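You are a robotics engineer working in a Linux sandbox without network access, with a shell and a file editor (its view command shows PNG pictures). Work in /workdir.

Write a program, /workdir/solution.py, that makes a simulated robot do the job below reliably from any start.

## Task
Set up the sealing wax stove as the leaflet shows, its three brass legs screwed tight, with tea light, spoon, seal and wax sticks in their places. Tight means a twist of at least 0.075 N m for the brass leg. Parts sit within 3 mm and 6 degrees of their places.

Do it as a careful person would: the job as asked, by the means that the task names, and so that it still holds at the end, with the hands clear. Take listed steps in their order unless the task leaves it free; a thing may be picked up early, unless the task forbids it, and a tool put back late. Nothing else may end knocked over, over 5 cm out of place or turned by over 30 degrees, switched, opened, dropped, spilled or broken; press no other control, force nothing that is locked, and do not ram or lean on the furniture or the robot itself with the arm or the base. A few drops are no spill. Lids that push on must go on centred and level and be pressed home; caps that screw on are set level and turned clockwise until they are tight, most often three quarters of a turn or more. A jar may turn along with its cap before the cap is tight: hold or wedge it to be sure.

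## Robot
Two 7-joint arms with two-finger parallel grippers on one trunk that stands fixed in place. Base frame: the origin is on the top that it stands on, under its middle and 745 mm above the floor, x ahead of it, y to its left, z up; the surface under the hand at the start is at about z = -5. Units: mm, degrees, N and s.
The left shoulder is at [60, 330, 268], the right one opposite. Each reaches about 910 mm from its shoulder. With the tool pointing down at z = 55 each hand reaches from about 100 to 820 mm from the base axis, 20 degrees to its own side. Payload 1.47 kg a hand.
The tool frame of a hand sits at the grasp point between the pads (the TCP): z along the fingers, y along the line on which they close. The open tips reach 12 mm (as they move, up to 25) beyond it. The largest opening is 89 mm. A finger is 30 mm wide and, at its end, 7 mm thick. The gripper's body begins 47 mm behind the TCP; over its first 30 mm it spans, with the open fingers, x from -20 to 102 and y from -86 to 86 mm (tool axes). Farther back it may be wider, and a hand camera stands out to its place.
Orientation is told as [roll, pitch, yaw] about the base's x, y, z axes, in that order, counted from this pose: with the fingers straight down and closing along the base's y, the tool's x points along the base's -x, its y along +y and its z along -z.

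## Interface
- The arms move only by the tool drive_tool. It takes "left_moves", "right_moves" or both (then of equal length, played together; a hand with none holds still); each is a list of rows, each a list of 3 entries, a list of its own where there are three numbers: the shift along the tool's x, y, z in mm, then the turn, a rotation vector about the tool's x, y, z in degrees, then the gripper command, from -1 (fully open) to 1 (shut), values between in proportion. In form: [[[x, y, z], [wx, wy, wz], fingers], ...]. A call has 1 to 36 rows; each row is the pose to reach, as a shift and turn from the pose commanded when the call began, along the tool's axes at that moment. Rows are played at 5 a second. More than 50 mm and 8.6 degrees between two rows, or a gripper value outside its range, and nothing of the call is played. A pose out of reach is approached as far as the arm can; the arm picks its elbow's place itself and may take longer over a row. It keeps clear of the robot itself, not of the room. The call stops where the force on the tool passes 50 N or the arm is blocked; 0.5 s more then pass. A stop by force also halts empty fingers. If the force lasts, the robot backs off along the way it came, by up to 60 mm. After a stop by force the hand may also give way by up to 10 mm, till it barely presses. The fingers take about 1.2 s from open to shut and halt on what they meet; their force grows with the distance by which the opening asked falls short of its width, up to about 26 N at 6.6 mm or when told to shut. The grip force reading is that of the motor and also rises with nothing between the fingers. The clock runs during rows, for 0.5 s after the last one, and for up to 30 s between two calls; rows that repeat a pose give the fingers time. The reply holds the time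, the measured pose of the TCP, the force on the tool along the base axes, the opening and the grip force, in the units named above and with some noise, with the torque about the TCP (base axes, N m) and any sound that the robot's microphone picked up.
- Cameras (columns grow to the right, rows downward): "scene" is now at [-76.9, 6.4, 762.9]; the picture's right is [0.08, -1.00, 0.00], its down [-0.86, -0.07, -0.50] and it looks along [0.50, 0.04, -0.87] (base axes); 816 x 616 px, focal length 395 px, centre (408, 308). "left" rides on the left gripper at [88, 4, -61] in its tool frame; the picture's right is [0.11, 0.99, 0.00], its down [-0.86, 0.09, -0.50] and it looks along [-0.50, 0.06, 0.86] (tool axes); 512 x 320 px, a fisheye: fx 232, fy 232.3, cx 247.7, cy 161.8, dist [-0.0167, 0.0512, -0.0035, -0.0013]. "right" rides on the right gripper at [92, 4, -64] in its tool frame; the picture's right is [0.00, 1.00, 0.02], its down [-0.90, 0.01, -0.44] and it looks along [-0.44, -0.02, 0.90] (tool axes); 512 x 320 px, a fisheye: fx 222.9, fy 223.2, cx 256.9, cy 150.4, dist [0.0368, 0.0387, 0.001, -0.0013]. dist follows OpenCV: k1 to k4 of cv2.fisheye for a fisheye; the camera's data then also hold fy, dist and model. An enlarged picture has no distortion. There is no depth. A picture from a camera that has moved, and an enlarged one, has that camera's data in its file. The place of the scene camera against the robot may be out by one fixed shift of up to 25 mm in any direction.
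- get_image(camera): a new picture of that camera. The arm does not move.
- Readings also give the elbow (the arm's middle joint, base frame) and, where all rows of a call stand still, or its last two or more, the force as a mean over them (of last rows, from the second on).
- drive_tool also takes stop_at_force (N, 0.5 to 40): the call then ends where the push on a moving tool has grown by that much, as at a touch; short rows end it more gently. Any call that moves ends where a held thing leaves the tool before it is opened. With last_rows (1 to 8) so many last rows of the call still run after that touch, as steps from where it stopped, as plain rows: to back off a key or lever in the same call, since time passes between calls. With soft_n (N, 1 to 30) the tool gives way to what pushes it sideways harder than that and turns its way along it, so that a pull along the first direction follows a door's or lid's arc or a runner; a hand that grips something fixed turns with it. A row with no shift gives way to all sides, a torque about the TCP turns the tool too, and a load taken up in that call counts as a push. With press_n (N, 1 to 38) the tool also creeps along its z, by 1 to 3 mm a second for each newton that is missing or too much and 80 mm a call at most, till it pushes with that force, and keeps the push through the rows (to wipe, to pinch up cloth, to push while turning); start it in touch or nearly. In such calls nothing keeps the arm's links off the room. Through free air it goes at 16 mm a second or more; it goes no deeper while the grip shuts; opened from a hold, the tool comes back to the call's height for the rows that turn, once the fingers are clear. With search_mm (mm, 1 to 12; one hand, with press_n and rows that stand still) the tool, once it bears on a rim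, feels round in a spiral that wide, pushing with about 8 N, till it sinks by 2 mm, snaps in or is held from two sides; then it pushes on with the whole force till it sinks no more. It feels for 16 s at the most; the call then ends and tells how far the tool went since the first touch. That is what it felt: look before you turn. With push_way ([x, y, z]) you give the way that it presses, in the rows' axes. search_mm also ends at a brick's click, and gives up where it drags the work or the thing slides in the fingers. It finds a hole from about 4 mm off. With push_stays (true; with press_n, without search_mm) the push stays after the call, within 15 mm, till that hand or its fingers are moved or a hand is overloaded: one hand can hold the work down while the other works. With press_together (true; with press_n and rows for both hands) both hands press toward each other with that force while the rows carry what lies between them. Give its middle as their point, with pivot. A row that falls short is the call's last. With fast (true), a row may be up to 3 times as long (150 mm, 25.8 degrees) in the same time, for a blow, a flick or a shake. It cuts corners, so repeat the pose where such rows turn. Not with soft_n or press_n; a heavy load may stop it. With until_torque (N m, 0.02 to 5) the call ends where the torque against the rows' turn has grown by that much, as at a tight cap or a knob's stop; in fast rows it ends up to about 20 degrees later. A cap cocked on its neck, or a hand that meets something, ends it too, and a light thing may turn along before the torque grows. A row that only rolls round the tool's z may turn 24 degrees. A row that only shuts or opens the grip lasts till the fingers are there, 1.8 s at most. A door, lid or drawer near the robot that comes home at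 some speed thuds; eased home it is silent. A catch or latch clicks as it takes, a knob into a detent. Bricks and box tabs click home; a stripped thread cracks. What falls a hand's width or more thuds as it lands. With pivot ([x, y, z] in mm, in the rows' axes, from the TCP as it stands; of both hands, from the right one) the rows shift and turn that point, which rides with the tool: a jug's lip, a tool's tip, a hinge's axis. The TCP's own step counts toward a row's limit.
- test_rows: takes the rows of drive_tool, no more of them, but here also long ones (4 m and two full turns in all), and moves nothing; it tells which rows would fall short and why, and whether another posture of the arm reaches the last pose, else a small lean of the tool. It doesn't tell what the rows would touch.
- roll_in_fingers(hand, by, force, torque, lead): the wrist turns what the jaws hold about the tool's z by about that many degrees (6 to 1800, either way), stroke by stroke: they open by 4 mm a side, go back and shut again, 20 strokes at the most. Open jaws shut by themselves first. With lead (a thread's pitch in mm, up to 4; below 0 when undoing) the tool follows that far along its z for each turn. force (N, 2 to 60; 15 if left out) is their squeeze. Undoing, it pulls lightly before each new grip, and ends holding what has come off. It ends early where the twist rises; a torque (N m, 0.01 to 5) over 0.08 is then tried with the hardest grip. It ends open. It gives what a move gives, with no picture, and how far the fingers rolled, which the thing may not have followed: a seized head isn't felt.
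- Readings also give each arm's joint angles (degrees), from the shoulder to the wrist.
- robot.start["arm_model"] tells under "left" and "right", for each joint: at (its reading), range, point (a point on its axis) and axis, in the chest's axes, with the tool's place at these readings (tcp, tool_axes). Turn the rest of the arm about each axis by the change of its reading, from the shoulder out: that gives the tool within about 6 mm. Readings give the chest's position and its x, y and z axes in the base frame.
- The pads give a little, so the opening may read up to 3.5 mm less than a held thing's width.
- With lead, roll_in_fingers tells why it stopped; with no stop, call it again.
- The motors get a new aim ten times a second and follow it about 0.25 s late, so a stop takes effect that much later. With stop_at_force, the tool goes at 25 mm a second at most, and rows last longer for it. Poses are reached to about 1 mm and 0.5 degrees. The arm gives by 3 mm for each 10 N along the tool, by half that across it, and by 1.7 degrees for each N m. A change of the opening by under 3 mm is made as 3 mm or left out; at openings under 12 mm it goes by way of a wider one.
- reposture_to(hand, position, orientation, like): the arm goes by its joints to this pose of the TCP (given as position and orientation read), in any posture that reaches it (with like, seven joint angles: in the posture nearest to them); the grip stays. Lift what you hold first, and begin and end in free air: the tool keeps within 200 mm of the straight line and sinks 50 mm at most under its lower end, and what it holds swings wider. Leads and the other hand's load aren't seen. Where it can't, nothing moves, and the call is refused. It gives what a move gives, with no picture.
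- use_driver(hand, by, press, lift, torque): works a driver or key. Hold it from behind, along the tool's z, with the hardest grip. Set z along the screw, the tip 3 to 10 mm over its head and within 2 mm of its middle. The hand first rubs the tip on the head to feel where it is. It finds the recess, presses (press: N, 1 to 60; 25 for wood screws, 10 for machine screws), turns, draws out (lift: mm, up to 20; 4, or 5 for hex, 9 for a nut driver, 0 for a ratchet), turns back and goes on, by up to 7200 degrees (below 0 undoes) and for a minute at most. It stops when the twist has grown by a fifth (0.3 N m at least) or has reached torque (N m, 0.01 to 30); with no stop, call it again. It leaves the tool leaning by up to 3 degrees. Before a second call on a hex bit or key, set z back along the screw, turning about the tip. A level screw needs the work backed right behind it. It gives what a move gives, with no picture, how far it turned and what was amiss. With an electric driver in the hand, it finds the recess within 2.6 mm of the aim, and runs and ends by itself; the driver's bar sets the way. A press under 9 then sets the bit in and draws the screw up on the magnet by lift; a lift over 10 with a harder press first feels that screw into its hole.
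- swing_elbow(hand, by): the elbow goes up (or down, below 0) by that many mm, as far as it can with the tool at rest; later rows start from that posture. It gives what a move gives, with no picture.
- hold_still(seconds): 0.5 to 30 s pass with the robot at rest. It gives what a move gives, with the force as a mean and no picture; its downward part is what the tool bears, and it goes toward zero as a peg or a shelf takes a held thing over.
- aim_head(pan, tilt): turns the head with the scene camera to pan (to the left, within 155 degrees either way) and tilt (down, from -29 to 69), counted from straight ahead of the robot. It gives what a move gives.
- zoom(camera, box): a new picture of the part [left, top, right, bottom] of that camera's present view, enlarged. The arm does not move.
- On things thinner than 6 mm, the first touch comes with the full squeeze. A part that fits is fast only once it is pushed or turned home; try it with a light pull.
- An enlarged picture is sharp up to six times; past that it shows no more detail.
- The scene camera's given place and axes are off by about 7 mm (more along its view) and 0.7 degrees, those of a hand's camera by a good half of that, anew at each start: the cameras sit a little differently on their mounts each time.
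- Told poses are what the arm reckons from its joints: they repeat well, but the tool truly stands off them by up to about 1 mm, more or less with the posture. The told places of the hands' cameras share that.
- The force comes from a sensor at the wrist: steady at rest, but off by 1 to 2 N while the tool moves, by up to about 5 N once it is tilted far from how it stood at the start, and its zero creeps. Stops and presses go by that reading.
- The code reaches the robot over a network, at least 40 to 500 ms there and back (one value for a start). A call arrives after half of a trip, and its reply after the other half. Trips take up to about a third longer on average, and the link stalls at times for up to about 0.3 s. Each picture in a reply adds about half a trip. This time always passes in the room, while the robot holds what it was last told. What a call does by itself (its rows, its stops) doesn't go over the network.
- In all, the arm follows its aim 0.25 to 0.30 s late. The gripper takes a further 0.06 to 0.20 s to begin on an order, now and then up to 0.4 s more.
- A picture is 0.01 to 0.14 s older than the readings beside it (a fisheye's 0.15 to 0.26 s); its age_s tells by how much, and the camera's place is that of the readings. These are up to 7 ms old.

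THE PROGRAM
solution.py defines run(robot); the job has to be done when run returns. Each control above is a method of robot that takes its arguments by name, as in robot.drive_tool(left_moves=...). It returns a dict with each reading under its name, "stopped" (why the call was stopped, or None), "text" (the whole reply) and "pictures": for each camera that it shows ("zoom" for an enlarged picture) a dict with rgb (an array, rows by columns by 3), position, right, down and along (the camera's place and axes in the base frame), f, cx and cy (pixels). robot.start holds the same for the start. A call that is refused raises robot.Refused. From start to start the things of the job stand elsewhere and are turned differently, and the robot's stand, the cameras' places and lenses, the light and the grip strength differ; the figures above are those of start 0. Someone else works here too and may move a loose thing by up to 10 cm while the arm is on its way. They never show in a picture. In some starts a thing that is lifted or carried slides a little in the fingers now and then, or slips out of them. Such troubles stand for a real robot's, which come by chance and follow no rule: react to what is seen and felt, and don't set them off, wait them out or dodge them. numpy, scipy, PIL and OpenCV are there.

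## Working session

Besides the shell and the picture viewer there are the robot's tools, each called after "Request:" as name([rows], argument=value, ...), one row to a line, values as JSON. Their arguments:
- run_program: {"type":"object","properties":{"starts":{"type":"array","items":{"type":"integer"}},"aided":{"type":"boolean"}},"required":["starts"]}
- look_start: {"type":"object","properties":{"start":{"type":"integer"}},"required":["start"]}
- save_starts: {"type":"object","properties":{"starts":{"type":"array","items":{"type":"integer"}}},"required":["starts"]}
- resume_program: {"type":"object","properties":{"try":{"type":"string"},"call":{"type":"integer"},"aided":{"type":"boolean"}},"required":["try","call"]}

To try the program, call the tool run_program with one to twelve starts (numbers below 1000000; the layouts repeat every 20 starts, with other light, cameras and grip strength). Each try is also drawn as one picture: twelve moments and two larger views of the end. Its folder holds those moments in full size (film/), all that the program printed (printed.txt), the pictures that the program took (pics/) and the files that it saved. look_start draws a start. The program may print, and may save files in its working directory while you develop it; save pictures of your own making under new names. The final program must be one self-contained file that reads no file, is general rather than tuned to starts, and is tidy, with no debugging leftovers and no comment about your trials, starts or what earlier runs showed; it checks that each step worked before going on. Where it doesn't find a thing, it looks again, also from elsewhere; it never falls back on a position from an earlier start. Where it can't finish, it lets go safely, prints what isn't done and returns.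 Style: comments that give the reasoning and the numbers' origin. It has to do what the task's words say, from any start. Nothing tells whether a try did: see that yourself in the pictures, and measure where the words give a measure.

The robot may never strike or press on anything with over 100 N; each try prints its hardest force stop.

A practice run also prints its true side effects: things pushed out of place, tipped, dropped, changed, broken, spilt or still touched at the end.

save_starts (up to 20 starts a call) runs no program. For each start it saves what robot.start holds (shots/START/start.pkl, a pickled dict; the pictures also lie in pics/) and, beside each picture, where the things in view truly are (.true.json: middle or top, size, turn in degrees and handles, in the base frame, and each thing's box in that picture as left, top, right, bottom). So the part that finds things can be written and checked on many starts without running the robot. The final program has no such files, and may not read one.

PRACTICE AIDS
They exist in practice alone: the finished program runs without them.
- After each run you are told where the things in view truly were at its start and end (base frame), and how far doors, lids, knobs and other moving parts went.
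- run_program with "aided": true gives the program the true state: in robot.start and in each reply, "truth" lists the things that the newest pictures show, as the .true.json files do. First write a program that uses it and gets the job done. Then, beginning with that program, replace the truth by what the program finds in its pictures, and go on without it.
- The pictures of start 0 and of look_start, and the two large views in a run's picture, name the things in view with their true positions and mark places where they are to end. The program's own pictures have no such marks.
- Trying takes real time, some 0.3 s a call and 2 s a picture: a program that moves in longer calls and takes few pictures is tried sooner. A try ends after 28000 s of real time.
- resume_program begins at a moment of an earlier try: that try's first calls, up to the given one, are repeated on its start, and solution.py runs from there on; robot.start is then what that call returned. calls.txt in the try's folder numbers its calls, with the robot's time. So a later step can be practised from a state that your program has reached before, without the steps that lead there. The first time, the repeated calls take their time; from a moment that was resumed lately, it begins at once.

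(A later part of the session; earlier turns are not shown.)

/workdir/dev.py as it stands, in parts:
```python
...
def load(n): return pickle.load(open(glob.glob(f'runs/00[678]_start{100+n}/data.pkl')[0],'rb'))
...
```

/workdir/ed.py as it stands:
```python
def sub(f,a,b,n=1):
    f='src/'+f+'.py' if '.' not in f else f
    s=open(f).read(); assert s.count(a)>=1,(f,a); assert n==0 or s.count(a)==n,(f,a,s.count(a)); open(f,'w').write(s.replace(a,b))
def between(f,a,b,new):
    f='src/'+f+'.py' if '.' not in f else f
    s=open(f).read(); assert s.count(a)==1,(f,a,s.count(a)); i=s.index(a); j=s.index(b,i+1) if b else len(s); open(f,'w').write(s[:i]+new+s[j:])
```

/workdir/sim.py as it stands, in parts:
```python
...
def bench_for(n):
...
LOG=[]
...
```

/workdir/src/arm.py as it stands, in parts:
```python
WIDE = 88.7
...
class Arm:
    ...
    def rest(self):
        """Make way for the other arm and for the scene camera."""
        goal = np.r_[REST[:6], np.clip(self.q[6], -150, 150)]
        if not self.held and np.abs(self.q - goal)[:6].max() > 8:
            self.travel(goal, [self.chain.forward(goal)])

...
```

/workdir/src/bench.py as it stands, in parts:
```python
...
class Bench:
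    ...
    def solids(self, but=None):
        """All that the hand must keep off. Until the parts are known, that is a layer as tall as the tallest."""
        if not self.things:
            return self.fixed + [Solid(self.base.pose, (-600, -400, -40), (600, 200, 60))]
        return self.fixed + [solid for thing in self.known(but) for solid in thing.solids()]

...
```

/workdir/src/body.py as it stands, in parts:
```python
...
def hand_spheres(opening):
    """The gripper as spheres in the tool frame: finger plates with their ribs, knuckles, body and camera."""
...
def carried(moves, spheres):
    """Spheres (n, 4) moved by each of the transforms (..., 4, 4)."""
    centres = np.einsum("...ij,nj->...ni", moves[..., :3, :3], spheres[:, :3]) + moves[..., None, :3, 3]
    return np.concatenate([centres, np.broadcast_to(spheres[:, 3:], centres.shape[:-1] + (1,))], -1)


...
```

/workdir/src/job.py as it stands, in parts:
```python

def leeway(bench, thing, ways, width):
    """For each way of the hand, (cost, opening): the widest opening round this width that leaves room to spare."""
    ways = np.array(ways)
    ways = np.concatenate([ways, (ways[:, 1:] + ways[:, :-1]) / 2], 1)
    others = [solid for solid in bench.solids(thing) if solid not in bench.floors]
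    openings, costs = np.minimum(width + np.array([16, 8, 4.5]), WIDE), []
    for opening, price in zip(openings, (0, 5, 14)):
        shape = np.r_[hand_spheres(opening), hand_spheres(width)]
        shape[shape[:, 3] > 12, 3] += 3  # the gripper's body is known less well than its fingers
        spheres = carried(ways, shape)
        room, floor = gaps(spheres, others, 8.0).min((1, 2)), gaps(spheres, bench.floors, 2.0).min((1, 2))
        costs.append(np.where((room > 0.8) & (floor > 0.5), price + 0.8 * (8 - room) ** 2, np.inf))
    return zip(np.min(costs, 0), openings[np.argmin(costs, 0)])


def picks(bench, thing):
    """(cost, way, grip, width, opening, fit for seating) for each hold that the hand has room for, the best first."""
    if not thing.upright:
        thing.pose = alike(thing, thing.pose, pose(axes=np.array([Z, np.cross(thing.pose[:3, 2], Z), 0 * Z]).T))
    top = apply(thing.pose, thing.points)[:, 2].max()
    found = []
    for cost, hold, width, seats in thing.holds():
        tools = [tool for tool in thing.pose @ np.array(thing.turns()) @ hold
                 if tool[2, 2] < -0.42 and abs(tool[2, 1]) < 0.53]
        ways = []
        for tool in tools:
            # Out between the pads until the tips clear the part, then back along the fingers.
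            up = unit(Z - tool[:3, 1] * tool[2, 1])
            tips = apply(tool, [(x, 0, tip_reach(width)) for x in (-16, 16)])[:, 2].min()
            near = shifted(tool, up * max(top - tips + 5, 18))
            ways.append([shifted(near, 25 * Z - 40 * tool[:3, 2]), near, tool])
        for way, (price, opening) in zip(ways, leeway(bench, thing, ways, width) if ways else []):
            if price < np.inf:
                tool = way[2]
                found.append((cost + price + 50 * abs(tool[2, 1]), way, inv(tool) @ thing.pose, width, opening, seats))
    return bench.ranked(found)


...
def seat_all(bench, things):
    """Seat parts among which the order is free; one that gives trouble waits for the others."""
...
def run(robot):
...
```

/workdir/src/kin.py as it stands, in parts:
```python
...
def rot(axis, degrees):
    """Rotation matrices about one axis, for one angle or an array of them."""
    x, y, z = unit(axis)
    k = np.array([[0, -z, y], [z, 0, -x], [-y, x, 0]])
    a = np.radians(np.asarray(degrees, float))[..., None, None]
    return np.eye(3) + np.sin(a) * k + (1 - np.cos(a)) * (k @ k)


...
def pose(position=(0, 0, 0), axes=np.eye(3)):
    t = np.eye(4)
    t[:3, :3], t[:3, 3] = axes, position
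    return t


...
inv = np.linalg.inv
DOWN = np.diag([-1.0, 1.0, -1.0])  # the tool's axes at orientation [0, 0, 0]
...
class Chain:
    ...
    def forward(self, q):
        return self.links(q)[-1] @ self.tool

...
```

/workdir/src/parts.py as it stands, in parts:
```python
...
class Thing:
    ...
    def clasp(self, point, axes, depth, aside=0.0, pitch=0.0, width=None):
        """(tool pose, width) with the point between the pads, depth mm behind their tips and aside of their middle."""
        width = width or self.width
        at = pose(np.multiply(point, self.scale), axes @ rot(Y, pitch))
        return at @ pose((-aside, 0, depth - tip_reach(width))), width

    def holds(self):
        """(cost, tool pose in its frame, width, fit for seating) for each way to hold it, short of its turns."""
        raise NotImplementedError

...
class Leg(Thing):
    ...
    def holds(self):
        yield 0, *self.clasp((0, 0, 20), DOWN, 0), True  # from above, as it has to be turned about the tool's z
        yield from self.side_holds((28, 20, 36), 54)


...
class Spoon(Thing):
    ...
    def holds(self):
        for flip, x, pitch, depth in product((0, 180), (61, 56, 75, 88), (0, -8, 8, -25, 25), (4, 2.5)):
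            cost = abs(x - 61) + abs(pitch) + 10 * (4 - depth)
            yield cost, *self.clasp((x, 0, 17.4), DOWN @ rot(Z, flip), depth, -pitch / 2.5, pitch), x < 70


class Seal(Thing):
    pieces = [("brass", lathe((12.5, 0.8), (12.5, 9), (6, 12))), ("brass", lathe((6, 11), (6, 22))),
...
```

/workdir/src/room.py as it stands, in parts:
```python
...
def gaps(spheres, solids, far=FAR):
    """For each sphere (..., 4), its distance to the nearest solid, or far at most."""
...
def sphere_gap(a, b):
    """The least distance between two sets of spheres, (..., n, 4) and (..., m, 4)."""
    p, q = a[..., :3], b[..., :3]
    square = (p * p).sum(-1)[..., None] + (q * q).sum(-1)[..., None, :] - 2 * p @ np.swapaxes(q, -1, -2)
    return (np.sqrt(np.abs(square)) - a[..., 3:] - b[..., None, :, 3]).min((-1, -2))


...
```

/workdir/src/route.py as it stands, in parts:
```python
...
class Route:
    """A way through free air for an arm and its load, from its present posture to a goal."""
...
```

```bash
cd /workdir && (timeout 1500 python sim.py layouts "range(9,20)" > /tmp/lay.txt 2>&1 &) ; cat > x3.py <<'E'
from sim import *
r,b=bench_for(7); T=b.things
for t in T[:5]: t.pose=t.seat; t.done=True
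t=T[5]; print(inv(b.base.pose)@t.pose); H=picks(b,t); print(len(H),[(round(h[0]),h[5]) for h in H[:10]])
for cost,hold,width,seats in list(t.holds())[::10]:
    tool=t.pose@hold; S=carried(tool,hand_spheres(width+4.5)); print(cost,[(i,round(gaps(S,[s]).min(),1)) for i,s in enumerate(b.solids(t)) if gaps(S,[s]).min()<4])
print([(e[0].round(1),e[1].round(2),e[4]) for e in pickle.load(open('pics/fits.pkl','rb')) if e[2]=='7 mel'])
import cProfile
r,b=bench_for(4); b.rest()
cProfile.run('dev.seat_all(b,b.things[:3])','/tmp/p'); import pstats; pstats.Stats('/tmp/p').sort_stats('cumtime').print_stats(22); print(LOG)
E
python x3.py 2>&1 | cut -c1-150 | grep -v "^$"
```

```text
[[ -0.15   0.99  -0.01 216.21]
 [ -0.98  -0.15  -0.14 134.26]
 [ -0.14  -0.01   0.99 -18.78]
 [  0.     0.     0.     1.  ]]
0 []
0 [(14, np.float64(-2.7))]
5 [(14, np.float64(-1.9))]
14 [(13, np.float64(2.5)), (14, np.float64(-3.8))]
27 [(13, np.float64(0.8)), (14, np.float64(-3.7))]
0 [(14, np.float64(-2.7))]
5 [(14, np.float64(-1.9))]
14 [(13, np.float64(2.5)), (14, np.float64(-3.8))]
27 [(13, np.float64(0.8)), (14, np.float64(-3.7)), (36, np.float64(-3.8))]
[(np.float64(1.1), np.float64(0.75), array([ 0.22, -0.01,  1.11]))]
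Mon Jan  4 23:12:57 2027    /tmp/p
         16465023 function calls in 182.894 seconds
   Ordered by: cumulative time
   List reduced from 288 to 22 due to restriction <22>
   ncalls  tottime  percall  cumtime  percall filename:lineno(function)
        1    0.000    0.000  182.894  182.894 {built-in method builtins.exec}
        1    0.000    0.000  182.894  182.894 <string>:1(<module>)
        1    0.000    0.000  182.894  182.894 src/job.py:377(seat_all)
        6    0.011    0.002  182.893   30.482 src/job.py:340(advance)
        3    0.001    0.000  156.626   52.209 src/job.py:327(set_aside)
        6    0.151    0.025  145.165   24.194 src/job.py:80(plan)
      284    0.962    0.003  119.775    0.422 src/job.py:60(placing)
      725    0.523    0.001  105.759    0.146 src/job.py:3(leeway)
    11656   44.869    0.004   71.269    0.006 src/room.py:28(gaps)
      796    0.222    0.000   47.341    0.059 src/arm.py:83(posture_for)
      699    0.125    0.000   40.656    0.058 src/arm.py:68(follow)
    42120    5.430    0.000   37.910    0.001 src/body.py:43(carried)
     2476    0.128    0.000   35.143    0.014 src/arm.py:63(link_room)
    49179   31.140    0.001   31.140    0.001 {built-in method numpy._core._multiarray_umath.c_einsum}
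     2543    0.332    0.000   28.807    0.011 src/arm.py:57(own_room)
     5086   19.334    0.004   20.992    0.004 src/room.py:44(sphere_gap)
      290    0.019    0.000   18.496    0.064 src/bench.py:57(cheapest)
        6    0.002    0.000   15.603    2.600 src/job.py:217(put)
     2353    3.761    0.002   15.473    0.007 src/kin.py:116(postures)
        6    0.179    0.030   15.224    2.537 src/job.py:18(picks)
   852517   14.451    0.000   14.451    0.000 {method 'reduce' of 'numpy.ufunc' objects}
['legL62>30@80', 'legL0>0@120', 'legL30>62@93', 'legL0>0@120', 'legR28', '!replan>62@775', 'legR0>0@120']
```

```bash
cd /workdir && python - <<'E'
from ed import *
sub('body','''    centres = np.einsum("...ij,nj->...ni", moves[..., :3, :3], spheres[:, :3]) + moves[..., None, :3, 3]''','''    centres = spheres[:, :3] @ np.swapaxes(moves[..., :3, :3], -1, -2) + moves[..., None, :3, 3]''')
between('job','def leeway(','def picks(','''def leeway(bench, thing, ways, width):
    """For each way of the hand, (cost, opening): the widest opening round this width that leaves room to spare."""
    ways = np.reshape(ways, (-1, 3, 4, 4))
    ways = np.concatenate([ways, (ways[:, 1:] + ways[:, :-1]) / 2], 1)
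    others = [solid for solid in bench.solids(thing) if solid not in bench.floors]
    costs, openings = np.full(len(ways), np.inf), np.zeros(len(ways))
    open_cases = np.arange(len(ways))
    for play, price in ((16, 0), (8, 5), (4.5, 14)):
        if len(open_cases):
            opening = min(width + play, WIDE)
            shape = np.r_[hand_spheres(opening), hand_spheres(width)]
            shape[shape[:, 3] > 12, 3] += 3  # the gripper's body is known less well than its fingers
            spheres = carried(ways[open_cases], shape)
            room, floor = gaps(spheres, others, 8.0).min((1, 2)), gaps(spheres, bench.floors, 2.0).min((1, 2))
            cost = np.where((room > 0.8) & (floor > 0.5), price + 0.8 * (8 - room) ** 2, np.inf)
            better = cost < costs[open_cases]
            costs[open_cases[better]], openings[open_cases[better]] = cost[better], opening
            open_cases = open_cases[(cost > 5) & (np.minimum(room, floor) > -7)]
    return zip(costs, openings)


''')
sub('job','leeway(bench, thing, ways, width) if ways else []','leeway(bench, thing, ways, width)',2)
sub('room','''    square = (p * p).sum(-1)[..., None] + (q * q).sum(-1)[..., None, :] - 2 * p @ np.swapaxes(q, -1, -2)''','''    square = (p * p).sum(-1)[..., None] + (q * q).sum(-1)[..., None, :] - 2 * p @ np.swapaxes(q, -1, -2)''')
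sub('room','''    p, q = a[..., :3], b[..., :3]
''','''    a, b = a.astype(np.float32), b.astype(np.float32)
    p, q = a[..., :3], b[..., :3]
''')
sub('parts','''-pitch / 2.5, pitch), x < 70
''','''-pitch / 2.5, pitch), x < 70
        for yaw in (0, 30, -30, 180, 150, 210):  # by the flange, where something lies close along the handle
            yield 50, *self.clasp((0, 0, 12), DOWN @ rot(Z, yaw), 5, width=42 * self.scale), False
''')
E
cat > x3.py <<'E'
from sim import *
def nt(*a):
    if a[0] in('pick','put','replan','TROUBLE'): print(*a)
dev.note=nt
_s=Route.stops
def st(self):
    S=_s(self)
    if self.arm.held: print('  stops',[int((self.chain.forward(q)@self.arm.grip)[2,3]) for q in S])
    return S
Route.stops=st
r,b=bench_for(int(sys.argv[1])); b.rest(); t0=time.time()
dev.seat_all(b,b.things[:3]); print(time.time()-t0)
E
python x3.py 4 | cut -c1-170; cut -c1-300 /tmp/lay.txt
```

```text
pick brass leg left [277.9  223.2   37.44] [ -0.    62.14 -16.33] open 29.936454739493797 q [  -3.98   31.19   27.16  113.3    -3.48  100.52 -167.  ]
put brass leg False [342.94  98.53  51.  ] [  0. -30. 160.] open 29.936454739493797 q [ 31.29  13.3    3.64 121.09   6.86  74.86  11.5 ]
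  stops [80, 76, 72, 68, 64]
pick brass leg left [323.28 105.69  53.46] [  0.   0. -95.] open 29.936454739493797 q [ 40.72 -18.34  -0.28 148.33  -0.11  50.02 125.5 ]
put brass leg True [306.09  19.92  73.9 ] [  0.    -0.   150.94] open 29.936454739493797 q [ 54.78  -9.28  -3.14 138.18  -0.66  51.08  23.  ]
  stops [111, 113, 115, 118, 120]
pick brass leg left [202.34  16.03  42.28] [ 16.78 -26.29 146.21] open 21.936454739493797 q [ 44.22   2.42   4.13 134.15  24.62  66.94   4.  ]
put brass leg False [341.78 124.19  35.56] [-0. 62. 45.] open 29.936454739493797 q [  10.6    20.9    -3.03  128.45   45.81   83.12 -156.5 ]
  stops [93, 86, 79, 71, 64]
pick brass leg left [323.28 105.69  53.46] [  0.   0. 165.] open 29.936454739493797 q [ 42.24 -18.36  -1.77 148.34  -0.73  50.02  26.  ]
put brass leg True [335.05 -28.39  73.9 ] [   0.     -0.   -149.06] open 29.936454739493797 q [ 47.68   1.05   4.84 126.85  -0.12  52.11  83.5 ]
  stops [111, 113, 115, 118, 120]
pick brass leg right [142.02 -97.74  29.78] [ -0.   -28.86  97.26] open 29.936454739493797 q [118.2  -54.19 -43.88 170.41 128.56 -33.7   21.5 ]
put brass leg False [432.68   1.26  36.76] [  0.  62. 100.] open 29.936454739493797 q [ 60.96  53.55  -2.21  72.11 -35.25 105.26 146.  ]
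  stops [84, 190, 259, 187, 184, 181, 178, 64]
replan [174.5  -74.39 -77.96  86.87  84.43 -94.76 -43.38] [ 60.96  53.55  -2.21  72.11 -35.25 105.26 146.  ]
  stops [178, 478, 639, 760, 723, 495, 287, 233, 155, 64]
pick brass leg right [436.88 -22.55  53.46] [ 0.  0. 55.] open 29.936454739493797 q [ 40.8    7.95  -1.68 119.9    0.29  52.16 164.  ]
put brass leg True [278.73 -29.31  73.9 ] [   0.     -0.   -149.06] open 29.936454739493797 q [ 51.7  -13.92   2.18 142.71   0.67  51.19  22.5 ]
  stops [111, 113, 115, 118, 120]
73.0152199268341
9 223s n256 room15 ['seal'] legL59>29@80 legR28>62@123 legR13>13@153lie legR44>45@117
```

```bash
cd /workdir && ls && wc -l src/*.py && cut -c1-220 /tmp/lay.txt | head -80
```

```text
__pycache__
calib.pkl
dev.py
ed.py
exp
mk.sh
mont.py
old
pics
runs
shots
show.py
sim.py
solution.py
src
start0
starts.pkl
v1.py
v2.py
v3.py
v4.py
v5.py
v6.py
v7.py
v8.py
w1.py
w2.py
w3.py
x1.py
x2.py
x3.py
  189 src/arm.py
  288 src/bench.py
   52 src/body.py
   85 src/calib.py
  447 src/job.py
  149 src/kin.py
  338 src/parts.py
   72 src/room.py
  119 src/route.py
  232 src/view.py
 1971 total
9 223s n256 room15 ['seal'] legL59>29@80 legR28>62@123 legR13>13@153lie legR44>45@117
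```

```bash
cd /workdir && cat src/kin.py src/body.py src/room.py
```

```text
from contextlib import suppress
from itertools import chain as chain_of, product

import numpy as np
import cv2
from scipy.spatial.transform import Rotation

X, Y, Z = np.eye(3)


class Trouble(Exception):
    """A step did not work out; the program clears its hands, looks again and has another go."""


class Refusal(Trouble):
    """The robot refused a call, and nothing moved."""


class Slip(Trouble):
    """A held part has left its place in the fingers."""


def unit(v):
    v = np.asarray(v, float)
    return v / np.linalg.norm(v, axis=-1, keepdims=True)


def rot(axis, degrees):
    """Rotation matrices about one axis, for one angle or an array of them."""
    x, y, z = unit(axis)
    k = np.array([[0, -z, y], [z, 0, -x], [-y, x, 0]])
    a = np.radians(np.asarray(degrees, float))[..., None, None]
    return np.eye(3) + np.sin(a) * k + (1 - np.cos(a)) * (k @ k)


def rotvec(matrix):
    return Rotation.from_matrix(matrix).as_rotvec(degrees=True)


def from_rotvec(vector):
    return Rotation.from_rotvec(vector, degrees=True).as_matrix()


def pose(position=(0, 0, 0), axes=np.eye(3)):
    t = np.eye(4)
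    t[:3, :3], t[:3, 3] = axes, position
    return t


def apply(t, points):
    return np.asarray(points, float) @ t[:3, :3].T + t[:3, 3]


def shifted(t, by):
    return pose(t[:3, 3] + by, t[:3, :3])


def wrap(degrees, period=360):
    return (degrees + period / 2) % period - period / 2


def first(items):
    return items[0]


def nearest(points, options):
    """For each point, the nearest of the options."""
    return options[np.linalg.norm(points[:, None] - options, axis=-1).argmin(1)]


inv = np.linalg.inv
DOWN = np.diag([-1.0, 1.0, -1.0])  # the tool's axes at orientation [0, 0, 0]


def axes_of(orientation):
    return Rotation.from_euler("xyz", orientation, degrees=True).as_matrix() @ DOWN


def orientation_of(axes):
    return Rotation.from_matrix(axes @ DOWN).as_euler("xyz", degrees=True)


class Chain:
    """Kinematics of one arm, taken from robot.start["arm_model"] and wound back to all joints at zero."""

    def __init__(self, start, hand):
        model = start["arm_model"][hand]
        t = pose(start["chest position"], np.array(start["chest axes"]).T)
        self.point, self.axis = [], []
        for point, axis, reading in zip(model["point"], model["axis"], model["at"]):
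            self.point.append(apply(t, point))
            self.axis.append(np.round(t[:3, :3] @ axis))
            back = rot(axis, -reading)
            t = t @ pose(point - back @ point, back)
        self.tool = t @ pose(model["tcp"], np.array(model["tool_axes"]).T)
        self.low, self.high = np.array(model["range"]).T

    def joint(self, i, angles):
        t = np.zeros(np.shape(angles) + (4, 4))
        t[..., :3, :3] = rot(self.axis[i], angles)
        t[..., :3, 3] = self.point[i] - t[..., :3, :3] @ self.point[i]
        t[..., 3, 3] = 1
        return t

    def links(self, q):
        """How each of the seven links has moved from its place at zero, for joint angles q (..., 7)."""
        q = np.asarray(q, float)
        moves = [self.joint(0, q[..., 0])]
        for i in range(1, 7):
            moves.append(moves[-1] @ self.joint(i, q[..., i]))
        return moves

    def forward(self, q):
        return self.links(q)[-1] @ self.tool

    def postures(self, target, step=8.0, spare=8.0):
        """The joint angles that give the tool's pose, about step degrees apart, by a sweep of the last joint.

        The first three axes meet in the shoulder and the fifth and sixth in the wrist, so the distance between
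        these two points fixes the elbow, and the shoulder's bearing from the wrist fixes joints five and six.
        """
        shoulder, elbow, wrist = self.point[0], self.point[3], self.point[4]
        sign = self.axis[0][2]
        q7 = np.arange(self.low[6] + spare, self.high[6] - spare, 0.5)
        sixth = target @ inv(self.tool) @ self.joint(6, -q7)
        home = shoulder - (sixth[:, :3, :3] @ wrist + sixth[:, :3, 3])
        upper, fore = shoulder - elbow, wrist - elbow
        a, b = np.linalg.norm(upper), np.linalg.norm(fore)
        found = []
        with np.errstate(invalid="ignore"):
            inner = np.arccos((a * a + b * b - (home**2).sum(1)) / (2 * a * b))
            q4 = np.degrees(np.arctan2(upper[0], upper[2]) - np.arctan2(fore[0], fore[2]) - inner) % 360
            in4 = rot(Y, -q4) @ upper - fore
            in6 = np.einsum("nji,nj->ni", sixth[:, :3, :3], home)
            swing = np.arccos(in4[:, 2] / np.hypot(in6[:, 0], in6[:, 2]))
        for branch in (swing, -swing):
            q6 = np.degrees(branch - np.arctan2(in6[:, 0], in6[:, 2]))
            in5 = np.einsum("nij,nj->ni", rot(Y, q6), in6)
            q5 = np.degrees(np.arctan2(in4[:, 1], in4[:, 0]) - np.arctan2(in5[:, 1], in5[:, 0]))
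            r = sixth[:, :3, :3] @ rot(Y, -q6) @ rot(Z, -q5) @ rot(Y, -q4)
            q1 = np.degrees(np.arctan2(r[:, 1, 2], r[:, 0, 2]))
            q2 = np.degrees(np.arctan2(np.hypot(r[:, 0, 2], r[:, 1, 2]), r[:, 2, 2]))
            q3 = np.degrees(np.arctan2(r[:, 2, 1], -r[:, 2, 0]))
            for half, lean in ((0, q2), (180, -q2)):
                found.append(np.stack([sign * q1 + half, lean, sign * q3 + half, q4, sign * q5, q6, q7], 1))
        q = wrap(np.concatenate(found))
        q = q[((q >= self.low + spare) & (q <= self.high - spare)).all(1)]
        way = np.cumsum(np.linalg.norm(np.diff(q, axis=0, prepend=q[:1]), axis=1))
        return q[np.unique(way // step, return_index=True)[1]]


def beads(a, b, radius, gap=None):
    """Spheres [x, y, z, radius] in a row from a to b."""
    a, b = np.array(a, float), np.array(b, float)
    n = int(np.ceil(np.linalg.norm(b - a) / (gap or radius))) + 1
    return np.c_[np.linspace(a, b, n), np.full(n, radius)]


# The right arm at zero as spheres round its shoulder, by link; the left arm is its mirror image. The joints' places
# are those of arm_model, the radii and the housings that bulge to one side were measured in the scene picture.
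LINK_SPHERES = {
    0: np.r_[beads((0, 0, -215), (0, 0, 0), 50), beads((0, 40, 0), (0, 90, 0), 52)],
    1: np.r_[beads((0, 100, 40), (0, 95, 90), 44), beads((0, 60, 110), (0, 0, 125), 50), [[0, 0, 175, 48]]],
    2: beads((10, 0, 215), (52, 0, 293), 50),
    3: np.r_[beads((52, -40, 293), (52, -90, 293), 50), beads((30, -95, 320), (-25, -92, 385), 44),
             beads((-25, -45, 385), (-25, 0, 385), 48), [[-25, 0, 440, 44]]],
    4: np.r_[beads((-25, 0, 490), (-25, -5, 535), 42), beads((-25, -45, 560), (-25, -65, 635), 40)],
    5: np.r_[beads((-25, 0, 635), (-101, 0, 635), 44), [[-101, 0, 670, 42]]],
}


def tip_reach(opening):
    """How far the finger tips stand beyond the TCP: they swing on 55 mm links, 12 mm when open, 25 at most."""
    return np.sqrt(55.0**2 - (opening / 2 - 9) ** 2) - 29.9


def hand_spheres(opening):
    """The gripper as spheres in the tool frame: finger plates with their ribs, knuckles, body and camera."""
    tip, half = tip_reach(opening), opening / 2
    side = [beads((-12.5, half + 3.5, z), (12.5, half + 3.5, z), 3.5, 6.3) for z in (tip - 3.5, tip - 9)]
    side += [beads((x, half + 3.5, tip - 15), (x, half + 3.5, tip - 38), 3.5, 6) for x in (-12.5, 12.5)]
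    side += [beads((0, half + 7, tip - 14), (0, half + 7, tip - 36), 7)]
    side += [beads((x, half + 12, tip - 47), (x, half + 26, tip - 61), 11) for x in (-6, 6)]
    side += [[[0, 42 + 0.7 * half, -55 - 0.3 * half, 15], [0, 45 + 0.3 * half, -80, 14]]]
    side += [beads((x, 8, -60), (x, 36, -60), 14) for x in (-7, 7)] + [[[0, 26, -80, 29], [0, 18, -108, 36]]]
    side = np.concatenate(side + [beads((-42, 6, -90), (-42, 6, -110), 17)])  # the box on the gripper's back
    middle = [beads((0, 0, -135), (0, 0, -185), 41), [[0, -44, -157, 14], [0, 44, -157, 14]],
              [[96, 3, -75, 25]], beads((40, 0, -108), (80, 3, -85), 10, 16)]
    return np.concatenate([side, side * [1, -1, 1, 1]] + middle)


def carried(moves, spheres):
    """Spheres (n, 4) moved by each of the transforms (..., 4, 4)."""
    centres = spheres[:, :3] @ np.swapaxes(moves[..., :3, :3], -1, -2) + moves[..., None, :3, 3]
    return np.concatenate([centres, np.broadcast_to(spheres[:, 3:], centres.shape[:-1] + (1,))], -1)


def arm_spheres(chain, q, first=0):
    moves = chain.links(q)
    mirror, shoulder = [1, chain.axis[0][2], 1, 1], np.r_[chain.point[0], 0]
    return np.concatenate([carried(moves[i], s * mirror + shoulder) for i, s in LINK_SPHERES.items() if i >= first], -2)


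class Solid:
    """A box, or with round_=True a cylinder along z, that lies between two corners in some frame."""

    def __init__(self, frame, low, high, round_=False):
        low, high = np.array(low, float), np.array(high, float)
        self.frame, self.half, self.round = frame @ pose((low + high) / 2), (high - low) / 2, round_
        self.extent = np.abs(self.frame[:3, :3]) @ self.half
        self.top = self.frame[2, 3] + self.extent[2]

    def distance(self, points):
        local = (points - self.frame[:3, 3]) @ self.frame[:3, :3]
        if self.round:
            out = np.stack([np.hypot(local[..., 0], local[..., 1]), np.abs(local[..., 2])], -1) - self.half[1:]
        else:
            out = np.abs(local) - self.half
        return np.linalg.norm(np.maximum(out, 0), axis=-1) + np.minimum(out.max(-1), 0)


def drum(frame, radius, bottom, top, at=(0, 0)):
    return Solid(frame, (at[0] - radius, at[1] - radius, bottom), (at[0] + radius, at[1] + radius, top), True)


FAR = 40.0  # more room than this counts as free


def gaps(spheres, solids, far=FAR):
    """For each sphere (..., 4), its distance to the nearest solid, or far at most."""
    flat = spheres.reshape(-1, 4)
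    least = np.full(len(flat), far)
    low, high = (flat[:, :3] - flat[:, 3:] - far).T.copy(), (flat[:, :3] + flat[:, 3:] + far).T.copy()
    lowest, highest = low.min(1), high.max(1)
    for solid in solids:
        a, b = solid.frame[:3, 3] - solid.extent, solid.frame[:3, 3] + solid.extent
        if (lowest > b).any() or (highest < a).any():
            continue
        near = np.flatnonzero(((low < b[:, None]) & (high > a[:, None])).all(0))
        if len(near):
            least[near] = np.minimum(least[near], solid.distance(flat[near, :3]) - flat[near, 3])
    return least.reshape(spheres.shape[:-1])


def sphere_gap(a, b):
    """The least distance between two sets of spheres, (..., n, 4) and (..., m, 4)."""
    a, b = a.astype(np.float32), b.astype(np.float32)
    p, q = a[..., :3], b[..., :3]
    square = (p * p).sum(-1)[..., None] + (q * q).sum(-1)[..., None, :] - 2 * p @ np.swapaxes(q, -1, -2)
    return (np.sqrt(np.abs(square)) - a[..., 3:] - b[..., None, :, 3]).min((-1, -2))


# The robot's fixed parts, as the hand cameras show them: the camera mast's foot, neck, cross block and leaning
# pole, the head, and the arms' foot plates and flanges.
MAST = [
    drum(pose(), 56, -15, 58), drum(pose(), 36, 58, 90), Solid(pose(), (-128, -30, 88), (78, 30, 112)),
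    drum(pose((-12, 0, 110), rot(Y, -14)), 22, 0, 680), Solid(pose(), (-220, -70, 700), (-50, 70, 840)),
]
FEET = [solid for y in (-330, 330) for solid in (
    Solid(pose((60, y, 0)), (-75, -75, -15), (75, 75, 2)), drum(pose(), 64, 0, 14, (60, y)))]


def walls(board):
    """The corner of the room in which the bench stands, round the middle of the project board's top.

    The board is fixed on the bench: the side wall is 615 mm to its right, the back wall 370 mm behind it, with a
    shelf high up. The leaflet leans back by 30 degrees from 166 mm behind; it may stand further to either side.
    """
    return [
        Solid(board, (612, -2000, -100), (900, 600, 2000)), Solid(board, (-2000, 365, -100), (900, 600, 2000)),
        Solid(board, (-700, 120, 620), (900, 600, 2000)),
        Solid(board @ pose((0, 166, -12), rot(X, -28)), (-300, 0, -100), (300, 200, 305)),
    ]
```

```bash
cd /workdir && cat src/route.py src/arm.py
```

```text
LINK_MARGIN = 14.0  # the links' spheres are good to about 10 mm, and the arm lands a few degrees off a posture asked
OWN_MARGIN = 28.0  # below this the robot may itself refuse a posture
TRAVEL_MARGIN = 22.0  # a part seen by the scene camera alone may be 12 mm off, and moves cut corners
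REST = np.array([0.0, -25, 0, 125, 0, 80, 0])  # hand high and straight ahead of its shoulder, beside the board
STRIDE = np.array([35, 35, 35, 35, 45, 45, 120])  # the most that each joint turns in one call


class Route:
    """A way through free air for an arm and its load, from its present posture to a goal."""

    def __init__(self, arm, goal):
        self.arm, self.chain, self.ends = arm, arm.chain, np.array([arm.q, goal])
        self.shape, self.solids, self.other = arm.shape(), arm.bench.solids(), arm.other.spheres()
        self.short = np.minimum(self.room(self.ends) - 0.5, 0)

    def room(self, q):
        """For postures q, what is to spare round the links, round the hand, and in the lean of a load that spills."""
        tool, held = self.chain.forward(q), self.arm.held
        level = tool[:, 2, :3] @ self.arm.grip[:3, 2] if held and held.spills else np.ones(len(q))
        return np.stack([self.arm.link_room(q, self.shape, self.solids, self.other),
                         gaps(carried(tool, self.shape), self.solids).min(1) - TRAVEL_MARGIN,
                         100 * (level - np.cos(np.radians(20)))], 1)

    def free(self, a, b):
        """Whether the straight run in joint space is clear. An end may itself be tight: near it, no tighter will do."""
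        q = np.linspace(a, b, int(np.abs((b - a) * [1, 1, 1, 1, 0.6, 0.6, 0.3]).max() / 1.5) + 2)
        nearness = np.clip(1.2 - np.linalg.norm((q[:, None] - self.ends)[..., :6], axis=-1) / 25, 0, 1)
        return bool((self.room(q) >= (nearness[..., None] * self.short).min(1)).all())

    def low_ways(self):
        """Ways that keep a load low, as it may fall: the hand turns as in joint space while the load goes straight."""
        run = np.linspace(*self.ends, max(int(1.5 * np.abs(np.diff(self.ends, axis=0) / STRIDE).max()) + 2, 5))
        tools = self.chain.forward(run)
        places = (tools @ self.arm.grip)[:, :3, 3]
        shifts = np.linspace(places[0], places[-1], len(run)) - places
        for lift, ahead in product((0, 35, 70, 110), (0, 70, 140)):
            options = [self.chain.postures(shifted(tool, shift + lift * Z + ahead * X), 3.0)
                       for tool, shift in zip(tools[1:-1], shifts[1:-1])]
            stops = [nearest(q[None], postures)[0] for q, postures in zip(run[1:-1], options) if len(postures)]
            yield [self.ends[0], *stops, self.ends[1]]

    def detour(self):
        """A way found by growing a random tree from each end, with its short cuts taken."""
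        rng = self.arm.bench.rng
        low = np.maximum(np.minimum(self.ends.min(0), REST) - 35, self.chain.low + 8)
        high = np.minimum(np.maximum(self.ends.max(0), REST) + 35, self.chain.high - 8)
        trees = [[[end]] for end in self.ends]
        for i in range(400):
            q = rng.uniform(low, high)
            if i % 3 < 2:  # mostly postures with the hand high and pointing down
                q[1:6] = REST[1:6] + rng.uniform(-20, 25) * np.array([1, 0, -1, 0, 0])
                q[[3, 5]] += rng.uniform(-10, 15) * np.array([1, -1])
            met = []
            for tree in trees:
                branch = min(tree, key=lambda b: np.linalg.norm((b[-1] - q)[:6]))
                if self.free(branch[-1], q):
                    tree.append(branch + [q])
                    met.append(tree[-1])
                elif self.free(branch[-1], 0.7 * branch[-1] + 0.3 * q):
                    tree.append(branch + [0.7 * branch[-1] + 0.3 * q])
            if len(met) == 2:
                way, kept = met[0] + met[1][-2::-1], [0]
                while kept[-1] < len(way) - 1:
                    at = kept[-1]
                    kept.append(next(j for j in range(len(way) - 1, at, -1) if j == at + 1 or self.free(way[at], way[j])))
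                return [way[j] for j in kept]
        raise Trouble(f"no clear way for the {self.arm.hand} arm")

    def stops(self):
        """The postures on the way, both ends included, a stride apart at most."""
        for way in chain_of(self.low_ways() if self.arm.held else [], [list(self.ends)]):
            if all(map(self.free, way, way[1:])):
                break
        else:
            way = self.detour()
        return way[:1] + [q for a, b in zip(way, way[1:])
                          for q in np.linspace(a, b, int(np.abs((b - a) / STRIDE).max()) + 2)[1:]]

    def reposture(self, q, target):
        """Go to the next stop by the joints, which keeps the elbow on the plan; gives whether that was done.

        In a tight or nearly singular posture reposture_to may pick a quite different one, so it is not asked there.
        """
        arm, run = self.arm, np.linspace(self.arm.q, q, 12)
        hand = hand_spheres(arm.opening)
        body = np.concatenate([arm_spheres(self.chain, run, 1), carried(self.chain.forward(run), hand)], 1)
        room = min(arm.own_room(run, hand, self.other).min(), gaps(body, MAST + FEET).min())
        if room < OWN_MARGIN + 10 or abs(q[1]) < 7 or abs(q[5]) < 10 or not self.free(arm.q, q):
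            return False
        try:
            arm.move("reposture_to", target, hand=arm.hand, position=target[:3, 3].tolist(),
                     orientation=orientation_of(target[:3, :3]).tolist(), like=q.tolist())
        except Refusal:
            return False
        return True

    def glide(self, last, q, target):
        """Go to the next stop by drive_tool, if the elbow stays clear that way too; gives whether that was done."""
        track = [*self.chain.forward(np.linspace(last, q, min(int(np.abs(q - last).sum() / 6) + 3, 36)))[1:], target]
        room = self.arm.follow(self.arm.q[None], track[::-5][::-1], self.shape, self.solids, self.other)[0]
        if room[0] < self.short[:, 0].min() - LINK_MARGIN / 2:
            return False
        self.arm.play(track)
        return True

    def take(self, end):
        """Go along the way to the tool pose end; gives False as soon as the arm cannot keep to it."""
        stops = self.stops()
        for last, q in zip(stops, stops[1:]):
            target = end if q is stops[-1] else self.chain.forward(q)
            if not (self.reposture(q, target) or self.glide(last, q, target)):
                return False
            if self.arm.bench.readings["stopped"]:
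                raise Trouble(f"the {self.arm.hand} arm was stopped on its way")
            if np.linalg.norm((self.arm.measured() - target)[:3, 3]) > 4:
                return False
        return True


WIDE = 88.7
# The gripper's command against the opening that it gives.
OPENINGS, COMMANDS = [0, 7.9, 12.8, 22.0, 44.8, 66.8, WIDE], [1, 0.8, 0.7, 0.5, 0, -0.5, -1]


class Arm:
    """One arm: what it was last told, how much room it has, and moves that keep it clear of everything known."""

    def __init__(self, bench, hand):
        self.bench, self.hand = bench, hand
        self.chain = Chain(bench.robot.start, hand)
        self.aim = self.measured()
        self.asked = WIDE  # the opening last asked for
        self.held, self.grip = None, None  # the thing in the fingers and its pose in the tool frame
        self.camera = Camera(hand, bench.robot.start["pictures"][hand])
        self.bracket = inv(self.aim) @ camera_pose(self.camera.lens)  # the camera's told pose in the tool frame

    def read(self, name):
        return np.array(self.bench.readings[f"{self.hand}_{name}"], float)

    def measured(self):
        return pose(self.read("position"), axes_of(self.read("orientation")))

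    @property
    def q(self):
        return self.read("joint angles")

    @property
    def opening(self):
        return float(self.read("grip_width"))

    @property
    def other(self):
        return next(arm for arm in self.bench.arms if arm is not self)

    def spare_roll(self):
        """How many degrees the wrist can still roll clockwise, seen along the fingers."""
        return self.chain.high[6] - 8 - self.q[6] * np.sign(self.chain.axis[6] @ self.chain.tool[:3, 2])

    def shape(self):
        """The hand and its load as spheres in the tool frame."""
        load = [carried(self.grip, self.held.spheres())] if self.held else []
        return np.concatenate([hand_spheres(self.opening)] + load)

    def spheres(self, laden=True):
        shape = self.shape() if laden else hand_spheres(self.opening)
        return np.r_[arm_spheres(self.chain, self.q), carried(self.measured(), shape)]

    def spheres_aside(self):
        """Where the arm is while the other one works: at rest, unless it holds something."""
        if self.held:
            return self.spheres()
        return np.r_[arm_spheres(self.chain, REST), carried(self.chain.forward(REST), hand_spheres(WIDE))]

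    def own_room(self, q, shape, other):
        """In postures q, the room from wrist and hand to the own shoulder, and from this arm to the other."""
        links = np.concatenate([arm_spheres(self.chain, q), carried(self.chain.forward(q), shape[shape[:, 3] > 6])], 1)
        ends = np.cumsum([len(spheres) for spheres in LINK_SPHERES.values()])
        return np.minimum(sphere_gap(links[:, ends[3]:], links[:, :ends[1]]), sphere_gap(links[:, ends[0]:], other))

    def link_room(self, q, shape, solids, other):
        """The room that the links have to spare in postures q."""
        return np.minimum(gaps(arm_spheres(self.chain, q, 1), solids).min(1) - LINK_MARGIN,
                          self.own_room(q, shape, other) - OWN_MARGIN)

    def follow(self, now, poses, shape, solids, other):
        """(least room, largest jump, end) from each of the postures now, as drive_tool takes it through the poses.

        drive_tool moves the joints as little as it can.
        """
        room, jump = self.link_room(now, shape, solids, other), np.zeros(len(now))
        for target in poses:
            options = self.chain.postures(target, 3.0, 5.0)
            if not len(options):
                return room - np.inf, jump, now
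            before, now = now, nearest(now, options)
            jump = np.maximum(jump, np.linalg.norm(now - before, axis=1))
            room = np.minimum(room, self.link_room(now, shape, solids, other))
        return room, jump, now

    def posture_for(self, way, shape, solids):
        """(cost, q): the best posture at a way's first pose from which the arm can run through the others, or None."""
        start = self.chain.postures(way[0], 10.0, 8.0)
        start = start[(np.abs(start[:, [1, 2, 4, 5]]) < [65, 100, 130, 130]).all(1)]  # no contortions
        if not len(start):
            return None
        room, jump, end = self.follow(start, way[1:], shape, solids, self.other.spheres_aside())
        # Elbow up, wrist untwisted and away from its straight (singular) state, and room to spare.
        cost = (np.abs(start[:, 2]) + 0.4 * np.abs(start[:, 4]) + 3 * np.clip(20 - end[:, 5], 0, 25)
                + 3 * np.maximum(0, 50 - end[:, 3]) + np.maximum(0, np.abs(start[:, 0] - 40) - 70)
                + 4 * np.maximum(0, 15 - room) + jump)
        cost[(room < 0) | (jump > 60)] = np.inf
        return (cost.min(), start[cost.argmin()]) if np.isfinite(cost.min()) else None

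    def travel(self, goal, way):
        """Go through free air to the first pose of a way, in the posture goal or another that serves the way."""
        for _ in range(5):
            route = Route(self, goal)
            if route.take(way[0]):
                strayed = np.abs(arm_spheres(self.chain, self.q, 2) - arm_spheres(self.chain, goal, 2)).max()
                room = self.follow(self.q[None], way[1:], route.shape, route.solids, route.other)[0]
                if strayed < LINK_MARGIN / 2 or room[0] > -LINK_MARGIN / 2:
                    return
            note("replan", self.q, goal)  # DEV
        raise Trouble(f"the {self.hand} arm does not keep to its way")

    def rest(self):
        """Make way for the other arm and for the scene camera."""
        goal = np.r_[REST[:6], np.clip(self.q[6], -150, 150)]
        if not self.held and np.abs(self.q - goal)[:6].max() > 8:
            self.travel(goal, [self.chain.forward(goal)])

    def move(self, name, target, **arguments):
        """One call that moves the arm to a target, or with None to wherever the call ends."""
        reply = self.bench.call(name, **arguments)
        cut_short = target is None or reply["stopped"] or "out of reach" in reply["text"]
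        self.aim = self.measured() if cut_short else target
        if self.held and self.opening < self.asked + 3:
            self.slipped()
        return reply

    def slipped(self):
        """The fingers have closed further than the held part lets them: it has fallen, or hangs by a thin end."""
        thing, tool = self.held, self.measured()
        self.bench.call("hold_still", seconds=2)
        if self.opening > 3 and self.read("gripper_force") > 10:
            slide = apply(self.grip, thing.points)[:, 2].min() - tip_reach(self.opening) + 7  # a leg's pin is 9 mm long
            self.grip, self.asked = shifted(self.grip, -slide * Z), 0
        else:
            self.held, thing.lost_at = None, apply(tool @ self.grip, thing.middle)
        raise Slip(f"the {thing.name} slipped")

    def wait(self, seconds):
        self.move("hold_still", self.aim, seconds=seconds)

    def drive(self, target=None, opening=None, step=15.0, turn=6.0, settle=1, **options):
        """Move straight to the target, by at most step mm and turn degrees a row, and stay for settle rows."""
        target = self.aim if target is None else target
        self.asked = self.asked if opening is None else opening
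        change = inv(self.aim) @ target
        shift, spin = change[:3, 3], rotvec(change[:3, :3])
        n = int(np.clip(np.ceil(max(np.linalg.norm(shift) / step, np.linalg.norm(spin) / turn)), 1, 36 - settle))
        parts = np.minimum(np.arange(1, n + settle + 1) / n, 1)
        return self.play([self.aim @ pose(shift * k, from_rotvec(spin * k)) for k in parts], **options)

    def approach(self, above, near):
        """From above down to near, or back again if something is in the way."""
        if self.touch(near, 8) or np.linalg.norm((self.measured() - near)[:3, 3]) > 3:
            self.drive(above)
            raise Trouble(f"the {self.hand} hand's way down is blocked")

    def withdraw(self, near, above):
        """Slowly out from between things, then on up, even if the load slips on the way."""
        try:
            self.drive(near, step=5)
        finally:
            self.drive(above)

    def settle_at(self, target):
        """Move to the target, and then once more by what the readings say is left, which can be half a millimetre."""
        if self.touch(target, 4):
            raise Trouble(f"the {self.hand} hand met something")
        left = (target - self.measured())[:3, 3]
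        if 0.15 < np.linalg.norm(left) < 1.5:
            self.drive(shifted(target, left), settle=2)

    def touch(self, target, step=1.5):
        """Move gently toward the target; gives whether something stopped the hand on the way.

        The force reading wavers by a newton or two on the move, so a stop counts only if it comes twice in one place.
        """
        for _ in range(6):
            before = self.measured()
            if not self.drive(target, step=step, stop_at_force=5)["stopped"]:
                return False
            if np.linalg.norm((self.measured() - before)[:3, 3]) < 0.5:
                break
            step = min(step, 2)
        return True

    def play(self, poses, **options):
        """One drive_tool call with a row for each pose."""
        changes = inv(self.aim) @ np.array(poses)
        command = float(np.interp(self.asked, OPENINGS, COMMANDS))
        rows = [[t[:3, 3].tolist(), rotvec(t[:3, :3]).tolist(), command] for t in changes]
        return self.move("drive_tool", None if "press_n" in options else poses[-1],
                         **{f"{self.hand}_moves": rows}, **options)
```

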